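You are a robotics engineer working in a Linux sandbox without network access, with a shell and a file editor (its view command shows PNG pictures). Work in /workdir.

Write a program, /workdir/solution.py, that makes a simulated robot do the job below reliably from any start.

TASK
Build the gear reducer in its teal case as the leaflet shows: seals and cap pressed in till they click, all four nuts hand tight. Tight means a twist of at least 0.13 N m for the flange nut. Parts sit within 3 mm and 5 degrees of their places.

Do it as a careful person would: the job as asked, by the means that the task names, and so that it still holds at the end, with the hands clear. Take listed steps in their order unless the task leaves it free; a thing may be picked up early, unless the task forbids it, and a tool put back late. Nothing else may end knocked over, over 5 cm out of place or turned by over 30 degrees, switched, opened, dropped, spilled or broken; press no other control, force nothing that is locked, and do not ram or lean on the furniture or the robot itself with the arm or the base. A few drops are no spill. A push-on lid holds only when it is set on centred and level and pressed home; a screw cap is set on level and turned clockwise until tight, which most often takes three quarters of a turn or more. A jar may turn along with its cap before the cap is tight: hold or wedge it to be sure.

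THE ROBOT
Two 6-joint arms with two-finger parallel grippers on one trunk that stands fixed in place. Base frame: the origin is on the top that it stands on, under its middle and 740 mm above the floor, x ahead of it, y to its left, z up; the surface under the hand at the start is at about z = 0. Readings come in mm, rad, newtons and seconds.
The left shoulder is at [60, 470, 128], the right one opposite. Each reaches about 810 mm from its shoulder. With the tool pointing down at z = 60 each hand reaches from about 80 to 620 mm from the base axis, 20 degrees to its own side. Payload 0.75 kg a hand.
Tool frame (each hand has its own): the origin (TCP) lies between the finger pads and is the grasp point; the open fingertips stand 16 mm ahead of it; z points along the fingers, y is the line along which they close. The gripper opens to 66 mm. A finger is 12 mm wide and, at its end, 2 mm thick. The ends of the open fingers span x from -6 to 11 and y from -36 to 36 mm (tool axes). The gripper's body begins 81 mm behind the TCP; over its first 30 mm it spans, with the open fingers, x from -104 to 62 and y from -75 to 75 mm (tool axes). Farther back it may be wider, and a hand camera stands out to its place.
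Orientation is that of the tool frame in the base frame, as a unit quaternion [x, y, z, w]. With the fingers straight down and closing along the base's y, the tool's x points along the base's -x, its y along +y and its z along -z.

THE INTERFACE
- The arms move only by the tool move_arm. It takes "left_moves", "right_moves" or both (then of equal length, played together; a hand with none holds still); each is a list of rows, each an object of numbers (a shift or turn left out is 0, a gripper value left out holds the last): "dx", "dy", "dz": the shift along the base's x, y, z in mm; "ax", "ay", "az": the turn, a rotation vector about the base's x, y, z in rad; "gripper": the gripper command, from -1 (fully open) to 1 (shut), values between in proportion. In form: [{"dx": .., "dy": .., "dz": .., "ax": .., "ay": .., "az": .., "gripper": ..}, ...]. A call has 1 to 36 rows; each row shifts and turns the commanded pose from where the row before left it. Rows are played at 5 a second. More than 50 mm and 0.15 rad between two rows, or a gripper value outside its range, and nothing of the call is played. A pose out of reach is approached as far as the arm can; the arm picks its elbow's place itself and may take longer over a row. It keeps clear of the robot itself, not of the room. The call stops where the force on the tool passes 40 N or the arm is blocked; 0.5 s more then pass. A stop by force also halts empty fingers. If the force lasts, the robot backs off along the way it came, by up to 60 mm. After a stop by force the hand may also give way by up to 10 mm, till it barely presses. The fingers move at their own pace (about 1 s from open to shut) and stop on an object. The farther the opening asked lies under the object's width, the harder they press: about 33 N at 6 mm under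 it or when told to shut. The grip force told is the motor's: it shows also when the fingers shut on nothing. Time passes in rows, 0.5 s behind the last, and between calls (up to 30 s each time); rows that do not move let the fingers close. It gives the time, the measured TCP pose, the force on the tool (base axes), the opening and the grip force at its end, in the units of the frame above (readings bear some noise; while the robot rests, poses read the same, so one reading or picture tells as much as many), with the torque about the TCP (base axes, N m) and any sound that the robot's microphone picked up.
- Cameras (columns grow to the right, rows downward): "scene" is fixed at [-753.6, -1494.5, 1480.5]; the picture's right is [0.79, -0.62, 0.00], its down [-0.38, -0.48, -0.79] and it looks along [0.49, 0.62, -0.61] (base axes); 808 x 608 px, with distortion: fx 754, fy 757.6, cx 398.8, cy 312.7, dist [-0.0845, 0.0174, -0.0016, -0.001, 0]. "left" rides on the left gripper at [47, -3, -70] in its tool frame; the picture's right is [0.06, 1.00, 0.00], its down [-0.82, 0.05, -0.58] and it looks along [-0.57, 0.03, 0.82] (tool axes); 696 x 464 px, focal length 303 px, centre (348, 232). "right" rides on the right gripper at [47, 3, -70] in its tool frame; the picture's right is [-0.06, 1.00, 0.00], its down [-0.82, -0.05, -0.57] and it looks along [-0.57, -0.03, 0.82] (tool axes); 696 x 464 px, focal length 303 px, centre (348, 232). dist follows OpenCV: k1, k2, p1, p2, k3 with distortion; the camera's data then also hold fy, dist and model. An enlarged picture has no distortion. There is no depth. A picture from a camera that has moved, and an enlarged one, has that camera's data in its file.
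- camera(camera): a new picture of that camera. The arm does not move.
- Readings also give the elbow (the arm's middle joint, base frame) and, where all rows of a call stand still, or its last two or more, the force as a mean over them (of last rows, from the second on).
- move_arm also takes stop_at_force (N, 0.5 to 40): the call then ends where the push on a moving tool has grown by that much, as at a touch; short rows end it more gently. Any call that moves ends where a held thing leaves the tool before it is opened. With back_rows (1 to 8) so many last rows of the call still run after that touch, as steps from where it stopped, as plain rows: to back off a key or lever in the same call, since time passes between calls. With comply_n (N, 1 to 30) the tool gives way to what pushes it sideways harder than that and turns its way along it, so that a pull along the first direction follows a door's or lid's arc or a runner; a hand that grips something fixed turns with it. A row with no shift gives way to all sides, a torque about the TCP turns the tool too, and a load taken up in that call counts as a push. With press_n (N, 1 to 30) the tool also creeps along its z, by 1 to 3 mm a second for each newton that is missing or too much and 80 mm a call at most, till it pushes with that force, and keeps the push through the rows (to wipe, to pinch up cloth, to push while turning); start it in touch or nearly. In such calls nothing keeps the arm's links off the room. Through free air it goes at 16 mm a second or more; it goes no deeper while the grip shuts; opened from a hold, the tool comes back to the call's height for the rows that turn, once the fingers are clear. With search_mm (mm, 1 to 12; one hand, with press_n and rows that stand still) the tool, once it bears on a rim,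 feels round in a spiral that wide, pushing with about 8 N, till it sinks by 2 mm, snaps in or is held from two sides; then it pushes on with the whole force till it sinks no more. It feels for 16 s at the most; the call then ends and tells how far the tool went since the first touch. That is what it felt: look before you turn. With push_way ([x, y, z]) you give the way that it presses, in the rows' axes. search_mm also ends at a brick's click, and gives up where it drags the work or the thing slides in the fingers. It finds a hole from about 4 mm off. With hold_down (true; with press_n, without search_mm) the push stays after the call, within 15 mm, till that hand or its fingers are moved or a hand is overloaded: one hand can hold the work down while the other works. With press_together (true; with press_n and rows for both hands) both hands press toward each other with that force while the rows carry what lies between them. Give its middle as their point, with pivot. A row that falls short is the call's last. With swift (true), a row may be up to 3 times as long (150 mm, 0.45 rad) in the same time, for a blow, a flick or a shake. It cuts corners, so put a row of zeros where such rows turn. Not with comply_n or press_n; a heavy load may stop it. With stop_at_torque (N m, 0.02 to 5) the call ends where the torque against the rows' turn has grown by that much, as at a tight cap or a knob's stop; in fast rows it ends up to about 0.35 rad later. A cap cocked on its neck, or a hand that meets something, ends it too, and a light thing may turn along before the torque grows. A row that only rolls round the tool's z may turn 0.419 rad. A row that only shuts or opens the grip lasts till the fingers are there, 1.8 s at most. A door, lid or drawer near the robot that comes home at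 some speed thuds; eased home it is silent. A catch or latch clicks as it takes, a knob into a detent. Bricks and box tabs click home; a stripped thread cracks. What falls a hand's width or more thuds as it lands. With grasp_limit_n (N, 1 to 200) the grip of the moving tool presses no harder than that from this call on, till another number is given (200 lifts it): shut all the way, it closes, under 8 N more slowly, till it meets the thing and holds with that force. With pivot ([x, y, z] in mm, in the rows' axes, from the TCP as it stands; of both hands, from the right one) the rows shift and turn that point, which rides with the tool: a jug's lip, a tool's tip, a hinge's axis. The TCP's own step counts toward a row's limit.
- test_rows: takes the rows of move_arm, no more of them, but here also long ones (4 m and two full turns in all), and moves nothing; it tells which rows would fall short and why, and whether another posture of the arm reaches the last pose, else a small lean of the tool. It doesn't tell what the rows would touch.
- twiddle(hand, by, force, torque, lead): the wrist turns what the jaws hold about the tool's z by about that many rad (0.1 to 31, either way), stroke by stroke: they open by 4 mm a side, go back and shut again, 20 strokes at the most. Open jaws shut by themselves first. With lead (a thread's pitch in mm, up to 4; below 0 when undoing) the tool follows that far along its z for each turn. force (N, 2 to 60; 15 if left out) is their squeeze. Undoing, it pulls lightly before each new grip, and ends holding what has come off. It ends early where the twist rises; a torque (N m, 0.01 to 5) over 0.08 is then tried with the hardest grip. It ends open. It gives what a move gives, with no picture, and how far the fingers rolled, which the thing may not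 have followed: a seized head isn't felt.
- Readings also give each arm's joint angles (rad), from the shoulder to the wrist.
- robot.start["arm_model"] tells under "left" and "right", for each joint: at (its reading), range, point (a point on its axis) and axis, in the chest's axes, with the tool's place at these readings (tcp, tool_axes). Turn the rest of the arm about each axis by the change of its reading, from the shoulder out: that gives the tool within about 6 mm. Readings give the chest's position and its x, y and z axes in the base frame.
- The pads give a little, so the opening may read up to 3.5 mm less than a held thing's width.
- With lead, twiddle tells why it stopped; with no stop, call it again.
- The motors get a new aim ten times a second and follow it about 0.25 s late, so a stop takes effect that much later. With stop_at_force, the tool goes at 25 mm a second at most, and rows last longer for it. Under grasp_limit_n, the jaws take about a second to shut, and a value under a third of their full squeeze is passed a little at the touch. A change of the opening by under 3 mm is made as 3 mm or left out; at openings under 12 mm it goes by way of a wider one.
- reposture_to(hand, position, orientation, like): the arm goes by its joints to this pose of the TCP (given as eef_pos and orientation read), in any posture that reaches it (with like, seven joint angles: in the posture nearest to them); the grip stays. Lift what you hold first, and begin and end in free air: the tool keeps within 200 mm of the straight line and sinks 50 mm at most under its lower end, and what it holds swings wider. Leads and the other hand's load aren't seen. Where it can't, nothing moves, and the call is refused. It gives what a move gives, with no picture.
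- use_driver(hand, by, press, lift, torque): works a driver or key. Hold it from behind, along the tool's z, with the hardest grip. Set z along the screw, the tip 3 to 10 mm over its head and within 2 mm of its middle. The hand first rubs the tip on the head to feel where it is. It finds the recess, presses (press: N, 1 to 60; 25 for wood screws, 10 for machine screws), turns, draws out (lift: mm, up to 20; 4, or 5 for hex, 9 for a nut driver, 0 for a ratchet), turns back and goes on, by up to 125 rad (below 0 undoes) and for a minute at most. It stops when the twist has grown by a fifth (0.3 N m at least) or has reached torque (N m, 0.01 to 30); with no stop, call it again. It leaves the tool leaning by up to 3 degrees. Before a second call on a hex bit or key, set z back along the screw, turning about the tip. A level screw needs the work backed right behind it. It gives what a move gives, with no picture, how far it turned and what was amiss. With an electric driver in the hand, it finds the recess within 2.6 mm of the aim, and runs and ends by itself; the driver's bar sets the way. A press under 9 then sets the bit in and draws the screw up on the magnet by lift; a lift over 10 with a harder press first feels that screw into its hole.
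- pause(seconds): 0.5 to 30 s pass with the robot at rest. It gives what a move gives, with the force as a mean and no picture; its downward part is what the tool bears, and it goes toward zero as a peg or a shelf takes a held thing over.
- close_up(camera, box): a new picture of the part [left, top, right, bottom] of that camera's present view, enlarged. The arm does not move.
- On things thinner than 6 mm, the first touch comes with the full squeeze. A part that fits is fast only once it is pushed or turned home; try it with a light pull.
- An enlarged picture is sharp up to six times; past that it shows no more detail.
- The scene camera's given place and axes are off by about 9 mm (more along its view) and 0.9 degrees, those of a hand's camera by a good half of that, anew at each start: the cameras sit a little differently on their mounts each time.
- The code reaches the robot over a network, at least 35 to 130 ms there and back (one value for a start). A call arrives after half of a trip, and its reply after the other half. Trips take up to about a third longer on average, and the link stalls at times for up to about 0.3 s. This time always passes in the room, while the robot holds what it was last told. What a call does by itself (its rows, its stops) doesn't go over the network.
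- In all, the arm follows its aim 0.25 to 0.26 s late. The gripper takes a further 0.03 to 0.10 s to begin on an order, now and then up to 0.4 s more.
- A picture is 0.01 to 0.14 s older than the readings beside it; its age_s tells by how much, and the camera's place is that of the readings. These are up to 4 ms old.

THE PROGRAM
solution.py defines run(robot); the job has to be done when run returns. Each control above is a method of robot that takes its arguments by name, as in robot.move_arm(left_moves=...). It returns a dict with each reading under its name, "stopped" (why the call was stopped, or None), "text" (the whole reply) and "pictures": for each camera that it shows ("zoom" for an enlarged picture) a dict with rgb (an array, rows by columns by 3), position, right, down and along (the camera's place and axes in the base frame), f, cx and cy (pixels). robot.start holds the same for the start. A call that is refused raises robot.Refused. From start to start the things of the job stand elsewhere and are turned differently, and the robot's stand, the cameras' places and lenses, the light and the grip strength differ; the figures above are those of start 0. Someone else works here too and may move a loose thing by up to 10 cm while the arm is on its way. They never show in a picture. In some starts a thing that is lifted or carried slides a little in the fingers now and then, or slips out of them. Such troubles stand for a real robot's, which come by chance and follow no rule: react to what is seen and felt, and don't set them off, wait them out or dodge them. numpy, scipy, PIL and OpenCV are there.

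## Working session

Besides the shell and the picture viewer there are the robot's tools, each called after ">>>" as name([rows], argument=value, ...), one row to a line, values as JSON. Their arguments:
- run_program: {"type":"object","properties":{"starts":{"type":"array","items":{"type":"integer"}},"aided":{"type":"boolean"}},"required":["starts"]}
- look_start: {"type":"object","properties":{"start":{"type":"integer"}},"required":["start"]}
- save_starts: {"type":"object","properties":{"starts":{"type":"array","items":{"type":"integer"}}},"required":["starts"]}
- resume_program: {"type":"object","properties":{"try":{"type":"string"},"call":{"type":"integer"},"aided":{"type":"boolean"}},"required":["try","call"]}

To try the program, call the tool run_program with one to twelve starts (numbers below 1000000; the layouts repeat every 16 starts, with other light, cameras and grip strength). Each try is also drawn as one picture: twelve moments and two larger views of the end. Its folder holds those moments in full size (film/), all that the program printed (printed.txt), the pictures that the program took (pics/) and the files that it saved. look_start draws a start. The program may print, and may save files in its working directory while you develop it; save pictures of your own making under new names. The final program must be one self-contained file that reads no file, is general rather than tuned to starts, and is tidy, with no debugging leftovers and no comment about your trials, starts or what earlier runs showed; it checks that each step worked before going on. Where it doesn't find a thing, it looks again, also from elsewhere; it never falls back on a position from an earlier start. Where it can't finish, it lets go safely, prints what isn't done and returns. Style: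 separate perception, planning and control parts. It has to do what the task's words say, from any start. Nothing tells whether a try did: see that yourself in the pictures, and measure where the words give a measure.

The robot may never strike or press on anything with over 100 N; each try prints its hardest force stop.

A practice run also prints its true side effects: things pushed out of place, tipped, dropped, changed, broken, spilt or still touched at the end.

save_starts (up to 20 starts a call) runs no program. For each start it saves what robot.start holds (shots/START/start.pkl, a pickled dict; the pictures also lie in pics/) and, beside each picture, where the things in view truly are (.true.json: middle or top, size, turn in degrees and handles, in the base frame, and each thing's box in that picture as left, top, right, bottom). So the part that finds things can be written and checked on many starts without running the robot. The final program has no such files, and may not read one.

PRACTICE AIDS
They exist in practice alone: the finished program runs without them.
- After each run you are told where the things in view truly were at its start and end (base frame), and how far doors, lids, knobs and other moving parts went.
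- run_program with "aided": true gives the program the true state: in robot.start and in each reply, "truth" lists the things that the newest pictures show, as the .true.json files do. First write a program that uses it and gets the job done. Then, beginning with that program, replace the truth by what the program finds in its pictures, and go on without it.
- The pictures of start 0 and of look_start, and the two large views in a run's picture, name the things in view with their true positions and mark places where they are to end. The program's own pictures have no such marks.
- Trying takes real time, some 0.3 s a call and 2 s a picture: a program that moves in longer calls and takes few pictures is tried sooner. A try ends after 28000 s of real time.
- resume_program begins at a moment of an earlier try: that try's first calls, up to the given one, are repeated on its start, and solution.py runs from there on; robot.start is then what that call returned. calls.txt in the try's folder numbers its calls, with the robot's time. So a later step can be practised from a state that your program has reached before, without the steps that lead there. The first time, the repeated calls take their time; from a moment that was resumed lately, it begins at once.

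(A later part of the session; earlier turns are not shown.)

View /workdir/pics/a.png

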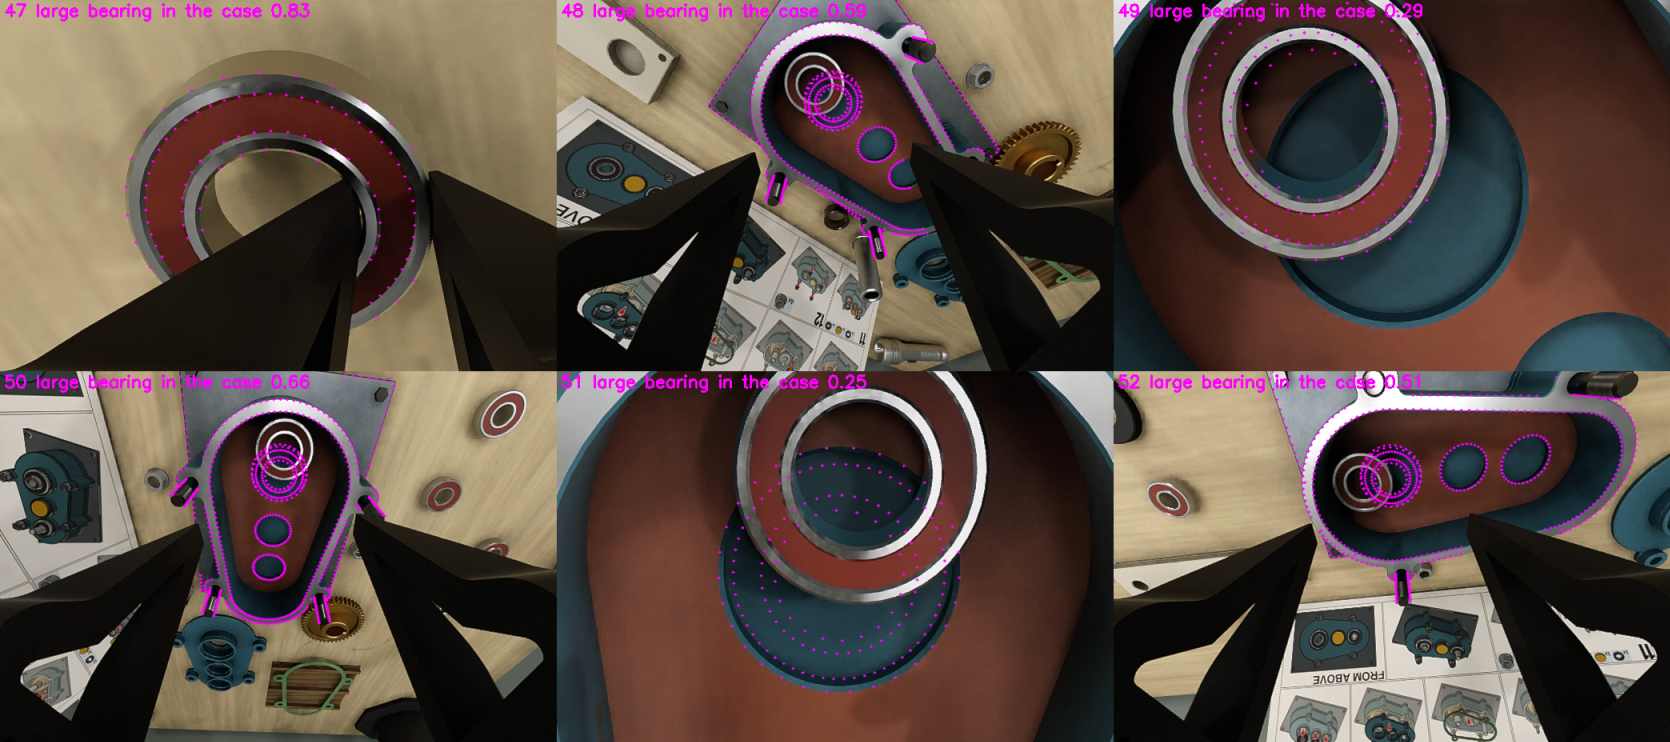

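```bash
cd /workdir; cat src/d_zparts.py
```

```text
# ======================================================================================
# GEOMETRY: the parts
# ======================================================================================


class Prism:
    """An upright piece of a thing, between the heights low and high."""

    def distance(self, points, footed=False):
        """Signed distance from the piece. A footed piece reaches down to the table."""
        along = points[..., 2] - self.high
        return from_block(self.across(points), along if footed else np.maximum(along, self.low - points[..., 2]))

    def corners(self):
        return np.vstack([self.border() + z * Z for z in (self.low, self.high)])


@dataclass
class Tube(Prism):
    """A round piece. A drawn tube's flanks belong to the part's outline."""
    inner: float
    outer: float
    low: float
    high: float
    centre: tuple = (0.0, 0.0)
    drawn: bool = True

    def across(self, points):
        radius = np.hypot(points[..., 0] - self.centre[0], points[..., 1] - self.centre[1])
        return np.maximum(radius - self.outer, self.inner - radius if self.inner else -np.inf)

    def border(self):
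        return arc(self.outer, 0, ANY, 24, self.centre).points


class Hexagon(Tube):
    """A piece with six flats, one of them across the x axis."""

    def across(self, points):
        flats = (points @ radial(np.arange(6) * np.pi / 3).T).max(-1)
        return np.maximum(flats - self.outer, self.inner - np.hypot(points[..., 0], points[..., 1]))


@dataclass
class Block(Prism):
    half: tuple
    low: float
    high: float
    centre: tuple = (0.0, 0.0)
    drawn = False

    def across(self, points):
        return from_block(*np.moveaxis(abs(points[..., :2] - self.centre) - self.half, -1, 0))

    def border(self):
        return np.c_[np.array([[1, 1], [-1, 1], [-1, -1], [1, -1]]) * self.half + self.centre, np.zeros(4)]


class Wedge(Block):
    """A block whose top slopes down to the table on the side of -x."""

    def distance(self, points, footed=False):
        run = points[..., 0] - self.centre[0] + self.half[0]
        slope = np.arctan2(self.high, 2 * self.half[0])
        return np.maximum(super().distance(points, footed), (points[..., 2] - 3) * np.cos(slope) - run * np.sin(slope))


@dataclass
class Wall(Prism):
    """A piece that follows the case's wall."""
    low: float
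    high: float
    drawn = False

    def across(self, points):
        return np.maximum(OUTSIDE.distance(points), -INSIDE.distance(points))

    def border(self):
        return OUTSIDE.outline(0, ANY, 8).points


@dataclass(frozen=True)
class Grip:
    """Where the pads close on a part: between two heights, on something of this width."""
    width: float
    low: float
    high: float
    aside: float = 0.0          # how far the pads' middle lies off the centre, along their line
    centre: tuple = (0.0, 0.0)
    facings: tuple = ()         # in the part's frame; any will do if none is given
    room: float = 7.0           # the gap on each side before the fingers close
    ease: float = 7.0           # the gap on each side after they have let go
    toll: float = 0.0           # how much less it is liked than the usual grip


@dataclass(eq=False)
class Part:
    """A kind of thing. Its frame lies in its underside, on its axis."""
    name: str
    pieces: list
    edges: list = ()
    grips: list = ()
    swatches: list = ()         # (colour, points) as seen from above
    fold: int = 0               # how often its outline repeats in a turn; 0 if it is round
    tumbles: tuple = ()         # the angles at which it lies when it has fallen over
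    side_grips: list = ()       # further grips for when it has fallen over
    heavy: bool = False         # whether an arm at long reach can hardly lift it
    matt: bool = False          # whether its sides look darker than its top
    reaches: tuple = (1.5, 1.0, 0.8, 0.6, 0.5)      # how far its edges are looked for, round by round
    plain: float = 0.45         # the share of its edges that shows in a close view when it is there

    def __post_init__(self):
        self.hull = np.vstack([piece.corners() for piece in self.pieces])
        self.height = float(self.hull[:, 2].max())
        self.radius = float(np.hypot(*self.hull[:, :2].T).max())

    def distance(self, points, footed=False):
        return np.min([piece.distance(points, footed) for piece in self.pieces], axis=0)

    def resting(self, tilt, spin):
        """The part's pose on the table, with its top fallen by this tilt towards this direction."""
        axes = turn(spin * Z) @ turn(tilt * Y)
        return pose(-(self.hull @ axes[2]).min() * Z, axes)

    def __call__(self, eye):
        """The part's edges that an eye can see."""
        sides = [flanks(tube.outer, tube.low + 1, tube.high - 1, eye, ANY, int(tube.high - tube.low) // 2, tube.centre)
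                 for tube in self.pieces if tube.drawn and tube.high - tube.low > 5]
        edges = Outline.join(self.edges)
        outline = Outline.join([edges.shaded(eye) if self.matt else edges] + sides)
        return outline[in_sight(outline.points, eye, lambda points: self.distance(points) < -0.4)]


def ring(radius, z, centre=(0, 0)):
    return arc(radius, z, ANY, 12, centre).points


def grid(xs, ys, z):
    return np.array([[x, y, z] for x in xs for y in ys], float)


def teeth(count, root, tip, z):
    """The tooth flanks on a gear's face, with a gap on the x axis."""
    pieces = []
    for angle in (np.arange(count) + 0.5) * 2 * np.pi / count:
        for side in (1, -1):
            pieces.append(segment([root + 0.8, 1.6 * side, z], [tip - 0.5, 0.7 * side, z], side * Y, ANY, 2)
                          .placed(pose(axes=turn(angle * Z))))
    return Outline.join(pieces)


def hexagon(across, z):
    sides = [segment([across / 2, -across * 0.25, z], [across / 2, across * 0.25, z], X, ANY, 6)]
    return Outline.join([sides[0].placed(pose(axes=turn(k * np.pi / 3 * Z))) for k in range(6)])


def wall_grips(bore, outer, height):
    """Grips on a ring with one finger in its bore, where it must not jam by going deep or by opening."""
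    chord, depth = np.sqrt(bore ** 2 - 6 ** 2), min(5.0, bore / 2)
    return [Grip(outer - chord, height - depth, height, side * (outer + chord) / 2,
                 room=min(7.0, chord - 0.8), ease=min(7.0, chord - 2.6), toll=6) for side in (1, -1)]


def bearing(name, bore, inner_ring, outer_ring, outer, height):
    return Part(name, [Tube(bore, outer, 0, height, drawn=False)],
                [arc(inner_ring, height - 1.3, REDDER), arc(outer_ring, height - 1.3, LESS_RED, 60),
                 arc(outer, height - 1.3, ANY, 30), arc(bore, height - 1.3, ANY, 20)],
                [Grip(2 * outer, height - 6, height)] + wall_grips(bore, outer, height),
                [("red", ring((inner_ring + outer_ring) / 2, height)), ("not red", ring(bore - 3, height)),
                 ("table", ring(outer + 9, 0))])


def seal(name, bore, outer):
    return Part(name, [Tube(bore, outer, 0, 8)],
                [edge for z in (7, 0.8) for edge in (arc(outer, z, ANY, 60), arc(bore, z, ANY, 30).as_hole())],
                [Grip(2 * outer, 3, 8)] + wall_grips(bore, outer, 8),
                [("black", ring(outer - 5, 8)), ("not black", ring(bore - 5, 4)), ("table", ring(outer + 7, 0))])


SMALL_BEARING = bearing("small bearing", 7.55, 10.1, 15.05, 17.5, 11)
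LARGE_BEARING = bearing("large bearing", 12.55, 15.25, 20.65, 23.5, 12)
SMALL_SEAL, LARGE_SEAL = seal("small seal", 7.65, 19), seal("large seal", 12.65, 25)

CAP = Part("cap", [Tube(0, 19, 0, 8)], [arc(19, 7, ANY, 60), arc(19, 0.6, LESS_YELLOW, 60)], [Grip(38, 3, 8)],
           [("yellow", ring(14, 8)), ("not rough", ring(5, 8)), ("table", ring(26, 0))])

SLEEVE = Part("sleeve", [Tube(12.7, 16.1, 0, 16.5, drawn=False)],
              [arc(16.1, 15.7, ANY, 60), arc(12.7, 15.7, ANY, 50), arc(16.1, 0.5, ANY, 30)],
              [Grip(32.2, 6, 16.5)] + wall_grips(12.7, 16.1, 16.5),
              [("rough", ring(14.5, 14)), ("dim", ring(7, 8)), ("not rough", ring(2, 8)), ("table", ring(26, 0))],
              plain=0.55)

NUT = Part("nut", [Tube(5.3, 10.6, 0, 2.3), Hexagon(5.3, 8.5, 2.3, 12, drawn=False)],
           [hexagon(15.8, 12), hexagon(17, 11.25), hexagon(17, 2.6)]
           + [arc(radius, z, ANY, 30) for radius, z in ((5.93, 12), (5.32, 11.3), (5.32, 0.3), (10.5, 2.1), (10.8, 0.3))],
           [Grip(17, 4.5, 12, facings=tuple(np.pi / 6 + np.arange(6) * np.pi / 3), room=6),
            Grip(18, 4, 12, room=5, toll=7)],
           [("grey", ring(7, 12)), ("rough", ring(5, 12)), ("dim", ring(1.5, 12)), ("table", ring(19, 0))],
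           fold=6, reaches=(0.7, 0.5, 0.35, 0.3, 0.3), plain=0.58)

KEY = Outline.join([segment([14.5, -2.2, 33], [14.5, 2.2, 33], X, ANY, 8)]
                   + [segment([12.5, 2.65 * side, 33], [14.2, 2.65 * side, 33], side * Y, ANY, 8) for side in (1, -1)]
                   + [segment([14.55, 2.65 * side, 18], [14.55, 2.65 * side, 31], side * Y, ANY, 8) for side in (1, -1)])
HOLLOW_SHAFT = Part("hollow shaft", [Tube(8, 12.25, 14, 88), Tube(8, 15.5, 11.5, 14), Tube(8, 12.25, 0, 11.5)],
                    [arc(7.85, 86.8, BRIGHTER, 40), arc(12.25, 86.7, ANY, 50), arc(15.5, 13.4, ANY, 50), arc(12.25, 1, ANY, 30)],
                    [Grip(24.5, 68, 88)],
                    [("rough", ring(9, 88)), ("grey", ring(10, 88)), ("dim", ring(3, 88)), ("not table", ring(5, 70)), ("not table", ring(14, 12))],
                    tumbles=(rad(92.5),), side_grips=[Grip(24.5, 74, 84), Grip(24.5, 42, 52)])

PINION = Part("input pinion",
              [Tube(0, 7.25, 57.5, 104), Tube(0, 10, 48, 57.5), Tube(0, 15.8, 30, 48), Tube(0, 10, 10.5, 30), Tube(0, 7.25, 0, 10.5)],
              [arc(6.2, 104, ANY, 30), arc(7.25, 103.2, ANY, 30), arc(10, 56.7, ANY, 30), arc(10, 48, ANY, 20), arc(10, 11.2, ANY, 20),
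               arc(7.25, 1, ANY, 20), teeth(14, 11.5, 16, 48)],
              [Grip(14.5, 82, 104)],
              [("grey", ring(3, 104)), ("not grey", ring(22, 104)), ("rough", ring(13, 48)), ("grey", ring(12, 48)),
               ("not rough", ring(27, 42))],
              fold=14, tumbles=(rad(98),),
              side_grips=[Grip(14.5, 90, 98), Grip(14.5, 62, 72), Grip(31, 34, 44, toll=2), Grip(20, 14, 24, toll=4)])

LAYSHAFT = Part("layshaft",
                [Tube(0, 7.25, 57.5, 68), Tube(0, 10, 46, 57.5), Tube(0, 33, 34, 46, drawn=False), Tube(0, 15, 13, 34),
                 Tube(0, 10, 10.5, 13), Tube(0, 7.25, 0, 10.5), Tube(35, 35.8, 34, 46)],
                [arc(7.25, 66.8, ANY, 24), arc(9.7, 57.4, ANY, 24), arc(27, 45.7, BRIGHTER, 60), arc(13, 45.7, ANY, 30),
                 arc(7.25, 1, ANY, 20), teeth(34, 31.3, 35.8, 45.7)],
                [Grip(20, 47.5, 57.5)],
                [("grey", ring(21, 46)), ("rough", ring(34, 44)), ("table", ring(50, 30))], fold=34, tumbles=(rad(50),),
                side_grips=[Grip(14.5, 59.5, 68, toll=6)], heavy=True)

KEYWAY = Outline.join([segment([16.2, -3.3, 26], [16.2, 3.3, 26], X, ANY, 10)]
                      + [segment([13, 3.9 * side, 26], [15.8, 3.9 * side, 26], side * Y, ANY, 6) for side in (1, -1)])
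WHEEL = Part("wheel", [Tube(12.6, 19.2, 0, 26, drawn=False), Tube(12.6, 45.5, 0, 9, drawn=False), Tube(36.2, 45.5, 0, 12)],
             [arc(13.1, 26, ANY, 40, span=(0.4, 2 * np.pi - 0.4)), arc(18.9, 26, ANY, 50), arc(36.2, 12, ANY, 80),
              arc(41.1, 12, ANY, 44, span=(-np.pi / 44, 87 * np.pi / 44)), teeth(44, 40.7, 45, 12)],
             [Grip(38.4, 14.5, 26)],
             [("bronze", ring(29, 12)), ("rough", ring(43, 12)), ("dim", ring(5, 20)), ("table", ring(56, 0))],
             fold=44, heavy=True)


def between_ears(oval, z):
    outline = oval.outline(z, ANY)
    return outline[from_studs(outline.points) > 17]


# For each boss of the cover: its place and the radii of its opening, its mouth and its outside.
BOSSES = [(-57.75, 17.0, 25.55, 28.45), (0.0, 11.5, 19.15, 22.85), (47.7, 11.5, 19.15, 22.85)]
EAR_TOP, BOSS_TOP = 16.0, 23.0
COVER_SIDE = between_ears(Oval(-57.6, 58.05, 47.55, 44.2), 6.3)
COVER = Part("cover",
             [Tube(mouth, outer, 6, BOSS_TOP, (0, y), drawn=False) for y, _, mouth, outer in BOSSES]
             + [Tube(5.5, 10.9, 0, EAR_TOP, tuple(stud), drawn=False) for stud in STUDS]
             + [Tube(opening, radius, 0, 6, (0, y), drawn=False) for (y, opening, _, _), radius in zip(BOSSES, (57.5, 50, 44))],
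             [arc(mouth, BOSS_TOP, DARKER, 36, (0, y)).as_hole() for y, _, mouth, _ in BOSSES]
             + [arc(outer, BOSS_TOP, DARKER, 36, (0, y)) for y, _, _, outer in BOSSES]
             + [arc(5.43, EAR_TOP, ANY, 20, stud).as_hole() for stud in STUDS]
             + [arc(10.85, EAR_TOP, ANY, 24, stud) for stud in STUDS] + [COVER_SIDE],
             [Grip(45.6, 9, 23, facings=(np.pi / 2, -np.pi / 2), room=6)],
             [("teal", OUTSIDE.grown(-6).outline(4, ANY, 4).points), ("not teal", COVER_SIDE.points[::6] * (1.15, 1.07, 0)),
              ("teal", np.vstack([ring(8, 14, stud)[::2] for stud in STUDS]))], fold=1, matt=True)

GASKET = Part("gasket",
              [Tube(5.6, 11.3, 0, 2, tuple(stud)) for stud in STUDS] + [Wall(0, 2)],
              [between_ears(Oval(-57.1, 58.25, 47.73, 44.4), 2), Oval(-57.66, 50.72, 48.4, 36.6).outline(2, ANY).as_hole()]
              + [arc(5.42, 2, ANY, 24, stud).as_hole() for stud in STUDS]
              + [arc(11.48, 2, ANY, 16, stud, np.pi * (stud[0] < 0) + np.array([-1.3, 1.3])) for stud in STUDS],
              [Grip(7.5, low, 2, centre=(side * 46.9, 4.0), toll=toll,
                    facings=(side * OUTSIDE.taper + np.pi / 2, side * OUTSIDE.taper - np.pi / 2))
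               for low, toll in ((-3, 0), (0.1, 20)) for side in (1, -1)],
              [("green", OUTSIDE.grown(-3.3).outline(2, ANY, 6).points + 5 * Z), ("not green", ring(25, 7)),
               ("green", np.vstack([ring(8, 7, stud)[::2] for stud in STUDS]))], fold=1, matt=True)

CASE = Part("case",
            [Block((83.4, 121.15), 0, PLATE_TOP, (0, -13.15)), Wall(0, RIM)]
            + [Tube(0, 11.1, 0, RIM, tuple(stud), drawn=False) for stud in STUDS]
            + [Tube(0, 4.9, RIM, STUD_TOP, tuple(stud)) for stud in STUDS],
            [arc(radius, FLOOR, REDDER, 36, (0, y)) for y, radius in POCKETS.items()] + [rim_outline()])
MAST = Part("mast", [Tube(0, 55, 0, 40), Tube(0, 50, 0, 600)])
PEDESTAL = Part("arm's foot", [Tube(0, 108, 0, 22), Tube(0, 65, 0, 170)])
RACK_FLOOR = 4.0
RACK = Part("rack", [Block((27, 103), 0, 14)], fold=2,
            swatches=[("pale", grid((-18, 18), range(-90, 91, 20), 12)), ("not pale", grid((-34, 34), range(-90, 91, 20), 12)),
                      ("not pale", grid((-15, 0, 15), (-112, 112), 12))])
TRAY = Part("tray", [Block((80, 78), 0, 3, (0, -13))] + [Block((80, 4), 0, 10, (0, y)) for y in (-85, -11, 59)])
LEAFLET = Part("leaflet", [Wedge((58, 213), 0, 275, (57, 0))], fold=1,
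               swatches=[("pale", grid((4,), range(-200, 201, 25), 6)), ("not table", grid((20, 40), range(-200, 201, 50), 30)),
                         ("table", grid((-8,), range(-200, 201, 25), 0)), ("table", grid((0, 12), (-226, 226), 0))])


@dataclass(eq=False)
class Item:
    """A thing and where it is."""
    part: Part
    pose: np.ndarray

    @property
    def place(self):
        return self.pose[:3, 3]

    @property
    def middle(self):
        return carry(self.pose, self.part.height / 2 * Z)

    @property
    def grips(self):
        return self.part.grips if self.upright else [*self.part.grips, *self.part.side_grips]

    @property
    def hull(self):
        return carry(self.pose, self.part.hull)

    @property
    def footprint(self):
        return cv2.convexHull(self.hull[:, :2].astype(np.float32))

    @property
    def upright(self):
        return lean_of(self.pose) < rad(20)

    def distance(self, points, footed=False):
        return self.part.distance(carry(inverse(self.pose), points), footed and self.upright)

    def outline(self, eye):
        return self.part(carry(inverse(self.pose), eye)).placed(self.pose)


class Bench:
    """Everything on the table."""

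    def __init__(self, case, fixtures):
        self.case, self.fixtures, self.loose, self.fitted = Item(CASE, case), fixtures, [], []
        self.bare_spots = []        # (place, radius) of patches of bare table

    def things(self, ignore=()):
        return [item for item in [self.case] + self.fixtures + self.fitted + self.loose if item not in ignore]

    def fitted_one(self, part):
        return next((item for item in self.fitted if item.part is part), None)

    def on_case(self, item):
        return item.place[2] > PLATE_TOP + 4 and self.case.part.pieces[0].across(carry(inverse(self.case.pose), item.place)) < 0

    def grounds(self, part, frame):
        """The heights of what a part may rest on at this place."""
        if part is GASKET:
            return TRAY.height, 0.0
        in_rack = any(item.part is RACK and item.distance(frame[:3, 3], footed=True) < -8 for item in self.fixtures)
        return (RACK_FLOOR if in_rack and part.tumbles and lean_of(frame) < rad(20) else 0.0,)

    def has_room_for(self, item):
        """Whether a part's place is not taken by something else."""
        bearers = (TRAY,) if item.part is GASKET else (RACK,) if item.place[2] > 0 and item.upright else ()
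        own = item.footprint
        others = [other.footprint for other in self.things([item]) if other.part not in bearers]
        return all(cv2.intersectConvexConvex(own, other)[0] < 0.3 * min(cv2.contourArea(own), cv2.contourArea(other))
                   for other in others)

    def free_spots(self, item):
        """Places on the table with room around them for a part."""
        radius = np.linalg.norm((item.hull - item.middle)[:, :2], axis=1).max()
        clearance = self.clearance([item], radius + 22)
        return [place for place, bare in self.bare_spots if bare > radius and clearance(place[None]) >= radius + 22]

    def clearance(self, ignore=(), enough=12.0):
        """A function that tells how near points come to anything on their way down from above."""
        boxes = [(item, item.hull[:, :2].min(0) - enough, item.hull.max(0) + enough) for item in self.things(ignore)]

        def nearest(points):
            least, low, high = enough, points.min(0), points.max(0)
            for item, start, end in boxes:
                if (high[:2] > start).all() and (low < end).all():
                    near = points[(points[:, :2] > start).all(1) & (points < end).all(1)]
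                    least = min(least, item.distance(near, footed=True).min(initial=enough))
            return least
        return nearest

    def covers(self, points, eye, ignore=()):
        """Whether the case or its parts stand between points and an eye."""
        items = [item for item in [self.case] + self.fitted if item not in ignore]

        def solid(probes):
            inside = np.zeros(probes.shape[:-1], bool)
            for item in items:
                near = ((probes > item.hull.min(0)) & (probes < item.hull.max(0))).all(-1)
                inside[near] |= item.distance(probes[near]) < -0.4
            return inside
        return ~in_sight(points, eye, solid)

    def uncovered(self, item):
        """The shape of a fitted part without the edges that the rest of the assembly covers."""
        def shape(eye):
            outline = item.part(eye)
            return outline[~self.covers(carry(item.pose, outline.points), carry(item.pose, eye), ignore=[item])]
        return shape

    def assembly(self, eye):
        """The edges of the case and its parts that an eye sees, as a shape in the case's frame."""
        into_case = inverse(self.case.pose)
        outline = Outline.join([item.outline(eye) for item in [self.case] + self.fitted])
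        closed = RIM + 3.5 if self.fitted_one(COVER) else RIM + 0.5 if self.fitted_one(GASKET) else 0
        outline = Outline.join([outline[outline.points[:, 2] > closed],
                                plate_outline(carry(into_case, eye)).placed(self.case.pose)])
        outline = outline[~self.covers(outline.points, eye)].placed(into_case)
        return lambda _eye: outline
```

```bash
cd /workdir; cat src/e_vision.py src/g_scene.py
```

```text
# ======================================================================================
# PERCEPTION: pictures and edge fitting
# ======================================================================================


class View:
    """A picture with its camera. 'read' is the camera's pose as read, 'pose' the best estimate."""

    def __init__(self, picture, side=None, tool_read=None, opening=None):
        self.side, self.tool_read, self.tool, self.opening = side, tool_read, tool_read, opening
        self.rgb = picture["rgb"]
        self.f, self.centre = picture["f"], np.array([picture["cx"], picture["cy"]], float)
        axes = np.array([picture["right"], picture["down"], picture["along"]], float).T
        self.read = pose(picture["position"], Rotation.from_matrix(axes).as_matrix())
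        self.pose = self.read
        logs = np.log(cv2.GaussianBlur(self.rgb.astype(np.float32), (0, 0), 0.7) + 12)
        self.cues = logs @ np.float32([[1 / 3, 1, 0], [1 / 3, -1, 1], [1 / 3, 0, -1]])
        self.hidden = np.zeros(self.rgb.shape[:2], np.uint8)

    @property
    def eye(self):
        return self.pose[:3, 3]

    def depth(self, points):
        return (points - self.eye) @ self.pose[:3, 2]

    def project(self, points):
        local = (np.asarray(points, float) - self.eye) @ self.pose[:3, :3]
        return local[..., :2] / np.maximum(local[..., 2:], 1.0) * self.f + self.centre

    def ray(self, pixels):
        flat = (np.asarray(pixels, float) - self.centre) / self.f
        return np.concatenate([flat, np.ones(flat.shape[:-1] + (1,))], -1) @ self.pose[:3, :3].T

    def on_level(self, pixels, z):
        rays = self.ray(pixels)
        return self.eye + rays * (z - self.eye[2]) / np.minimum(rays[..., 2:], -1e-3)

    def sample(self, pixels, image=None):
        pixels = np.asarray(pixels, np.float32)
        flat = pixels.reshape(-1, 2)
        padded = np.pad(flat, ((0, -len(flat) % 1024 + 1024), (0, 0))).reshape(-1, 1024, 2)
        image = self.cues if image is None else image
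        values = cv2.remap(image, padded, None, cv2.INTER_LINEAR, borderMode=cv2.BORDER_REPLICATE)
        return values.reshape((-1,) + image.shape[2:])[:len(flat)].reshape(pixels.shape[:-1] + image.shape[2:])

    def shows(self, pixels, hidden=None):
        height, width = self.hidden.shape
        inside = ((pixels > 3) & (pixels < (width - 4, height - 4))).all(-1)
        return inside & (self.sample(pixels, self.hidden if hidden is None else hidden) == 0)

    def hide(self, points, margin=3):
        """Marks the hull of these points as covered by something near."""
        points = points[self.depth(points) > 5]
        if len(points) > 2:
            hull = cv2.convexHull(np.clip(self.project(points), -20000, 20000).astype(np.int32))
            cv2.fillPoly(self.hidden, [hull], 255)
            cv2.polylines(self.hidden, [hull], True, 255, 2 * margin + 1)

    def normals(self, outline):
        """Pixels of an outline's points and the outward directions across it in the picture."""
        pixels = self.project(outline.points)
        along = unit(self.project(outline.points + 0.1 * outline.along) - pixels)
        normals = along[:, ::-1] * (1, -1)
        outward = self.project(outline.points + 0.1 * outline.across) - pixels
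        return pixels, normals * np.where((outward * normals).sum(1) < 0, -1, 1)[:, None]


def side_by_side(left, right):
    """Two neighbouring enlargements as one picture of even exposure."""
    gain = np.median((left["rgb"][:, -1] + 1.0) / (right["rgb"][:, 0] + 1.0), axis=0)
    return dict(left, rgb=np.hstack([left["rgb"], np.clip(right["rgb"] * gain, 0, 255).astype(np.uint8)]))


def edge_strength(change, cue):
    """How strongly colour changes look like the edges that their cues describe."""
    vague = ~cue.any(-1)
    size = np.sqrt(((change * np.float32([0.7, 1.5, 1.5])) ** 2).sum(-1))
    return np.where(vague, size, (change * cue).sum(-1))


def find_edges(view, outline, reach, faint):
    """Looks across an outline for its edges. Gives pixels, normals, offsets and which were found."""
    pixels, normals = view.normals(outline)
    pitch = max(0.5, reach / 14)
    gap = max(1, int(round(1.0 / pitch)))
    offsets = np.arange(-np.ceil(reach / pitch) - gap, np.ceil(reach / pitch) + gap + 1) * pitch
    across = pixels[:, None] + offsets[None, :, None] * normals[:, None]
    sideways = normals[:, None, ::-1] * (1.2, -1.2)
    strips = sum(view.sample(across + k * sideways) for k in (-1, 0, 1)) / 3
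    strength = edge_strength(strips[:, 2 * gap:] - strips[:, :-2 * gap], outline.cue[:, None])
    offsets = offsets[gap:-gap]
    peak = np.zeros(strength.shape, bool)
    peak[:, 1:-1] = (strength[:, 1:-1] >= strength[:, 2:]) & (strength[:, 1:-1] > strength[:, :-2])
    merit = np.sqrt(np.maximum(strength, 0)) * peak * (1 - 0.4 * (offsets / reach) ** 2)
    rows, best = np.arange(len(outline)), np.clip(merit.argmax(1), 1, len(offsets) - 2)
    before, at, after = (strength[rows, best + k] for k in (-1, 0, 1))
    fine = np.clip(0.5 * (before - after) / np.minimum(before - 2 * at + after, -1e-6), -1, 1)
    found = peak[rows, best] & (at > faint)
    return pixels, normals, offsets[best] + fine * pitch, found


@dataclass
class Fit:
    """A shape's pose in a picture, what the picture tells of it and how well the edges agree."""
    pose: np.ndarray
    information: np.ndarray
    matched: int
    share: float

    @property
    def merit(self):
        return self.share * np.sqrt(self.matched)

    def spread(self, prior):
        return np.linalg.inv(self.information + np.linalg.inv(prior))


def seen_outline(view, shape, frame):
    outline = shape(carry(inverse(frame), view.eye)).placed(frame)
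    return outline[view.shows(view.project(outline.points)) & (view.depth(outline.points) > 10)]


def fit_shape(views, shape, guess, prior, reaches, start=None, faint=0.06):
    """Fits a shape (its outline as a function of the eye) to pictures. Reaches are in mm."""
    views = views if isinstance(views, list) else [views]
    frame, stiffness = guess if start is None else start, np.linalg.inv(prior)
    information, matched, total = np.zeros((6, 6)), 0, 0
    for reach in reaches:
        slopes, misses, grains, total = [], [], [], 0
        for view in views:
            outline = seen_outline(view, shape, frame)
            if len(outline) < 4:
                continue
            scale = view.f / np.median(view.depth(outline.points))
            window = max(2.0, reach * scale)
            pixels, normals, offsets, found = find_edges(view, outline, window, faint)
            points, flat = outline.points[found], (pixels[found] - view.centre) / view.f
            gradient = np.c_[normals[found], -(normals[found] * flat).sum(1)] @ view.pose[:3, :3].T
            gradient *= view.f / view.depth(points)[:, None]
            slopes.append(np.c_[gradient, np.cross(points - frame[:3, 3], gradient)])
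            misses.append(offsets[found])
            grains.append(np.tile([max(0.6, 0.12 * scale), window], (found.sum(), 1)))
            total += len(outline)
        if not total:
            return Fit(frame, np.zeros((6, 6)), 0, 0.0)
        slopes, misses, (grain, window) = np.vstack(slopes), np.concatenate(misses), np.vstack(grains).T
        pull, step = difference(guess, frame), np.zeros(6)
        for shrink in (0.7, 0.5, 0.35, 0.25, 0.2, 0.2):
            width = np.maximum(grain, window * shrink)
            weights = 1 / (1 + ((misses - slopes @ step) / width) ** 2) ** 2 / (2.5 * width) ** 2
            information = slopes.T @ (slopes * weights[:, None])
            step = np.linalg.solve(information + stiffness, slopes.T @ (weights * misses) + stiffness @ pull)
        matched = int((abs(misses - slopes @ step) < 1.6 * grain).sum())
        frame = nudged(frame, step)
    return Fit(frame, information, matched, matched / total)


def edge_score(view, outline, pixels, normals, gap):
    """The mean edge strength along outlines drawn at these pixels (any leading axes)."""
    smooth = cv2.GaussianBlur(view.cues, (0, 0), 0.6 * gap)
    change = view.sample(pixels + gap * normals, smooth) - view.sample(pixels - gap * normals, smooth)
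    return (np.clip(edge_strength(change, outline.cue), -0.3, 0.3) * view.shows(pixels)).mean(-1)


def mark_scores(view, mark, frames):
    """How sharply all the edges of a small mark show, for each of its possible poses."""
    gap = float(np.clip(0.3 * view.f / view.depth(frames[0][:3, 3]), 1, 2))
    pixels, normals = (np.array(column) for column in zip(*(view.normals(mark.placed(frame)) for frame in frames)))
    sharp = cv2.GaussianBlur(view.cues, (0, 0), 0.5 * gap) - cv2.GaussianBlur(view.cues, (0, 0), 3 * gap)
    change = view.sample(pixels + gap * normals, sharp) - view.sample(pixels - gap * normals, sharp)
    strength = np.minimum(edge_strength(change, mark.cue), 0.5) * view.shows(pixels)
    return np.exp(np.log(strength + 0.01).mean(-1))


def best_shifts(view, shape, frame, reach, pitch, count=1):
    """Slides a shape sideways to the line of sight, and gives the poses at which its edges match best."""
    outline = seen_outline(view, shape, frame)
    if len(outline) < 8:
        return [frame]
    outline = outline[::max(1, len(outline) // 150)]
    depth = np.median(view.depth(outline.points))
    scale = view.f / depth
    pixels, normals = view.normals(outline)
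    steps = np.arange(-reach, reach + 0.1, pitch) * scale
    grid = np.stack(np.meshgrid(steps, steps), -1)
    score = edge_score(view, outline, pixels + grid[:, :, None], normals, max(1.0, 0.8 * pitch * scale))
    score = np.where(score >= cv2.dilate(score.astype(np.float32), np.ones((5, 5))) - 1e-6, score, -1)
    order = np.argsort(-score.ravel())[:count]
    return [shifted(frame, view.pose[:3, :2] @ shift / scale) for shift in grid.reshape(-1, 2)[order]]


# ======================================================================================
# PERCEPTION: colours and the case
# ======================================================================================

TABLE_TINT = np.float32([0.13, 0.33])


def tints(view):
    """A view's cues with the table's brightness taken as 0 and the colour cast taken out."""
    sample = view.cues[::4, ::4][view.hidden[::4, ::4] == 0]
    table = TABLE_TINT
    for width in (0.2, 0.1, 0.07):
        near = sample[(abs(sample[:, 1:] - table) < width).all(1) & (sample[:, 0] > 4.0)]
        if len(near) < 50:
            return view.cues - np.float32([4.9, 0, 0])
        table = np.median(near[:, 1:], axis=0)
    return view.cues - np.float32(np.r_[np.median(near[:, 0]), table - TABLE_TINT])


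def blobs(mask):
    """The pixels of each connected patch of a mask, the largest first."""
    count, labels, stats, _ = cv2.connectedComponentsWithStats(mask.astype(np.uint8))
    order = 1 + np.argsort(-stats[1:, cv2.CC_STAT_AREA])
    return [np.argwhere(labels == label)[:, ::-1].astype(float) for label in order[:30]]


def spot_case(views):
    """Roughly where the case stands: its floor is the largest reddish patch."""
    best, best_area = None, 1500.0
    for view in views:
        tint = tints(view)
        for pixels in blobs((tint[..., 1] > 0.42) & (tint[..., 2] < 0.45) & (view.hidden == 0))[:1]:
            points = view.on_level(pixels, FLOOR)
            area = (view.depth(points) ** 3).sum() / view.f ** 2 / (view.eye[2] - FLOOR)
            if area > best_area:
                best, best_area = points.mean(0) * (1, 1, 0), area
    return best


def slid_on_table(view, frame, seen, height):
    """A frame moved on its own level until its point at this height appears where that of another frame does."""
    point = carry(frame, height * Z)
    return shifted(frame, view.on_level(view.project(carry(seen, height * Z)), point[2]) - point)


def search_case(view, rough, spins):
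    """Fits the empty case in a view whose camera may be some degrees off."""
    starts, spot = [], spot_case([view])
    for spin in spins:
        frame = spun(rough if spot is None else pose(spot, rough[:3, :3]), spin)
        for reach in (48, 24):
            frame = slid_on_table(view, frame, best_shifts(view, empty_case, frame, reach, 3)[0], RIM / 2)
        starts.append(fit_shape(view, empty_case, frame, spread(10, 3, spin=8), [7, 6, 4, 3]))
    frame = max(starts, key=lambda fit: fit.matched).pose
    tilts = [nudged(frame, np.r_[0, 0, 0, tilt]) for tilt in 0.06 * np.array([0 * X, X, -X, Y, -Y])]
    fits = [fit_shape(view, empty_case, best_shifts(view, empty_case, tilted, 8, 2)[0], spread(10, 3), [5, 4, 3, 2, 1.5, 1, 1])
            for tilted in tilts]
    return max(fits, key=lambda fit: fit.matched)


def fit_fingers(view, reach):
    """Finds the hand's own fingers in its picture, as a pose of the tool."""
    def shape(_eye):
        return finger_outline(view.opening)

    view.hidden[:] = 0
    starts = [best_shifts(view, shape, shifted(view.tool, depth * view.pose[:3, 2]), reach, 1)[0]
              for depth in np.linspace(-reach, reach, 1 + 2 * (reach // 4))]
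    fits = [fit_shape(view, shape, start, spread(6, 0.4), [4, 3, 2, 1, 0.5, 0.5], faint=0.15) for start in starts]
    return max(fits, key=lambda fit: fit.matched)


# ======================================================================================
# PERCEPTION: measuring parts
# ======================================================================================


def best_spin(view, shape, frame, period, count):
    """Turns a shape about its axis to where its edges match best."""
    def score(turned):
        outline = seen_outline(view, shape, turned)
        return edge_score(view, outline, *view.normals(outline), 1.5) if len(outline) > 8 else -1

    return max((spun(frame, angle) for angle in (np.arange(count) / count - 0.5) * period), key=score)


def fit_part(view, part, shape, guess, prior, reaches, start):
    """Fits a part. One with teeth or flats is turned to them first, and once more when its place is better known."""
    if part.fold < 2:
        return fit_shape(view, shape, guess, prior, reaches, start)
    fits = []
    for _ in range(2):
        start = best_spin(view, shape, start, 2 * np.pi / part.fold, 10)
        fits.append(fit_shape(view, shape, spun(guess, heading((inverse(guess) @ start)[:3, 0])), prior, reaches, start))
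        start = fits[-1].pose
        if fits[-1].share > 0.8:
            break
    return max(fits, key=lambda fit: fit.matched)


def measure_on_table(view, item, reach):
    """Fits a part that stands within reach of where it is thought to be."""
    part, fits = item.part, []
    reaches = (2.5, *part.reaches) if part.fold == 1 or not item.upright else part.reaches
    for swing in [0] if item.upright else rad([0, 4, -4, 8, -8]):
        guess = turned_about(item.pose, item.middle, swing * Z)
        for seen in best_shifts(view, part, guess, reach, max(0.8, reach / 14), 1 if swing else 3):
            frame = slid_on_table(view, guess, seen, 0.6 * part.height)
            fits.append(fit_part(view, part, part, frame, spread(3, 0.3, 1.5, 5), reaches, frame))
    best = max(fits, key=lambda fit: fit.matched)
    if part is WHEEL:
        best.pose = turned_to_keyway(view, best.pose)
    return best


def squeezed(seal_part, line):
    """The dark silhouette of a seal that the pads squeeze along a line."""
    line = unit(line * (1, 1, 0))
    across = np.cross(line, Z)
    stretch = np.eye(3) + (0.2 * np.outer(across, across) - 0.85 * np.outer(line, line)) / seal_part.radius

    def shape(eye):
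        outline = seal_part(eye)
        outline = outline[outline.faces(eye) == (outline.points[:, 2] < seal_part.height / 2)]
        return Outline(outline.points @ stretch, outline.along, outline.across, np.tile(BRIGHTER, (len(outline), 1)))
    return shape


def measure_in_hand(view, part, expected, askew):
    """Fits a held part. The pads let it slide along them and pitch, but hardly anything else unless it was taken askew."""
    squashes = part in (SMALL_SEAL, LARGE_SEAL) and view.opening > 1.5 * part.radius
    shape = squeezed(part, view.tool[:3, 1] @ expected[:3, :3]) if squashes else part
    axes, pads = np.kron(np.eye(2), view.tool[:3, :3]), carry(view.tool, [PAD, 0, TIP - 3])
    prior = np.diag(np.r_[2.5, 0.6, 2.5, rad([6.0 if askew else 1.0, 3.0, 12.0 if part is NUT else 2.0])] ** 2)
    lever = moved_origin(expected[:3, 3] - pads)
    prior = lever @ axes @ prior @ axes.T @ lever.T
    reaches = (3, 2, *part.reaches) if part.fold == 1 else part.reaches
    unmoved, *fits = (fit_shape(view, shape, expected, prior, reaches, start)
                      for start in [expected] + best_shifts(view, shape, expected, 7, 0.7, 2))
    slides = [raised(expected, -slide) for slide in (4, 8, 12, 16, -4)]
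    pitches = [turned_about(expected, pads, pitch * view.tool[:3, 1]) for pitch in rad([5, -5, 10, -10, 16, -16, 23, -23, 31, -31])]
    for guess in slides + pitches:
        if max(fit.share for fit in [unmoved, *fits]) < 0.62:
            fits.append(fit_shape(view, shape, best_shifts(view, shape, guess, 9, 0.7)[0], prior, reaches))
    moved = max(fits, key=lambda fit: fit.merit)
    return moved if moved.merit > 1.12 * unmoved.merit else unmoved


def leaning_poses(view, part, shape, seat, count):
    """The poses at which the edges of a part that leans on its seat match best."""
    outline = shape(carry(inverse(seat), view.eye))
    outline = outline[::max(1, len(outline) // 120)]
    pitch, pivots = (0.035, [0]) if part.height > 30 else (0.08, [0, part.height])
    slopes = np.arange(-0.4, 0.41, pitch)
    frames = [raised(turned_about(seat, carry(seat, pivot * Z), [x, y, 0]), height)
              for x in slopes for y in slopes if np.hypot(x, y) < 0.41 for pivot in pivots for height in (0, 3, 6, 9, 12)]
    pixels, normals = (np.array(column) for column in zip(*(view.normals(outline.placed(frame)) for frame in frames)))
    scores = edge_score(view, outline, pixels, normals, 0.8 * view.f / view.depth(seat[:3, 3]))
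    return [frames[index] for index in np.argsort(-scores)[:count]]


def measure_on_case(view, part, shape, seat, highest):
    """Fits a part that has been set on its seat. It may stand too high, lean or lie off centre."""
    def guesses():
        yield from ((raised(seat, height), 0.7) for height in np.arange(0, highest + 4, 3.5))
        yield from ((frame, 1.5) for frame in leaning_poses(view, part, shape, seat, 8))
        yield from ((frame, 1.5) for frame in best_shifts(view, shape, raised(seat, highest), 12, 1, 3))

    fits = []
    for guess, doubt in guesses():
        start = best_shifts(view, shape, guess, 2 * doubt, 0.4 * doubt)[0]
        fits.append(fit_part(view, part, shape, guess, spread(doubt, 6, 4, 4), part.reaches, start))
        if fits[-1].share > part.plain + (0.22 if part.fold or part.height > 15 else 0.3):
            break
    return max(fits, key=lambda fit: fit.merit / (1 + length((fit.pose - seat)[:3, 3]) / 100))


def measure_key(view, shaft):
    """How clearly the hollow shaft's key shows, and the shaft's pose with its x through the key."""
    frame = fit_shape(view, HOLLOW_SHAFT, shaft, spread(1.5, 0.5, 1, 0.01), HOLLOW_SHAFT.reaches).pose
    angles = heading(carry(inverse(frame), view.eye)) + rad(np.arange(-52, 52.1, 0.5))
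    scores = mark_scores(view, KEY, [spun(frame, angle) for angle in angles])
    return scores.max(), spun(shaft, angles[scores.argmax()])


def turned_to_keyway(view, wheel):
    """The wheel's pose turned tooth by tooth until its x lies in the keyway, if that shows clearly."""
    frames = [spun(wheel, tooth * 2 * np.pi / WHEEL.fold) for tooth in range(WHEEL.fold)]
    scores = mark_scores(view, KEYWAY, frames)
    return frames[scores.argmax()] if scores.max() > 1.3 * np.sort(scores)[-4] else wheel


def measure_assembly(view, bench):
    """Where the case appears to be from the arm's present posture."""
    shape = bench.assembly(view.eye)
    lever = moved_origin(bench.case.place - view.tool[:3, 3])
    prior = lever @ spread(1.5, 0.3) @ lever.T
    return fit_shape(view, shape, bench.case.pose, prior, [3, 2, 1.5, 1, 0.7, 0.7])
```

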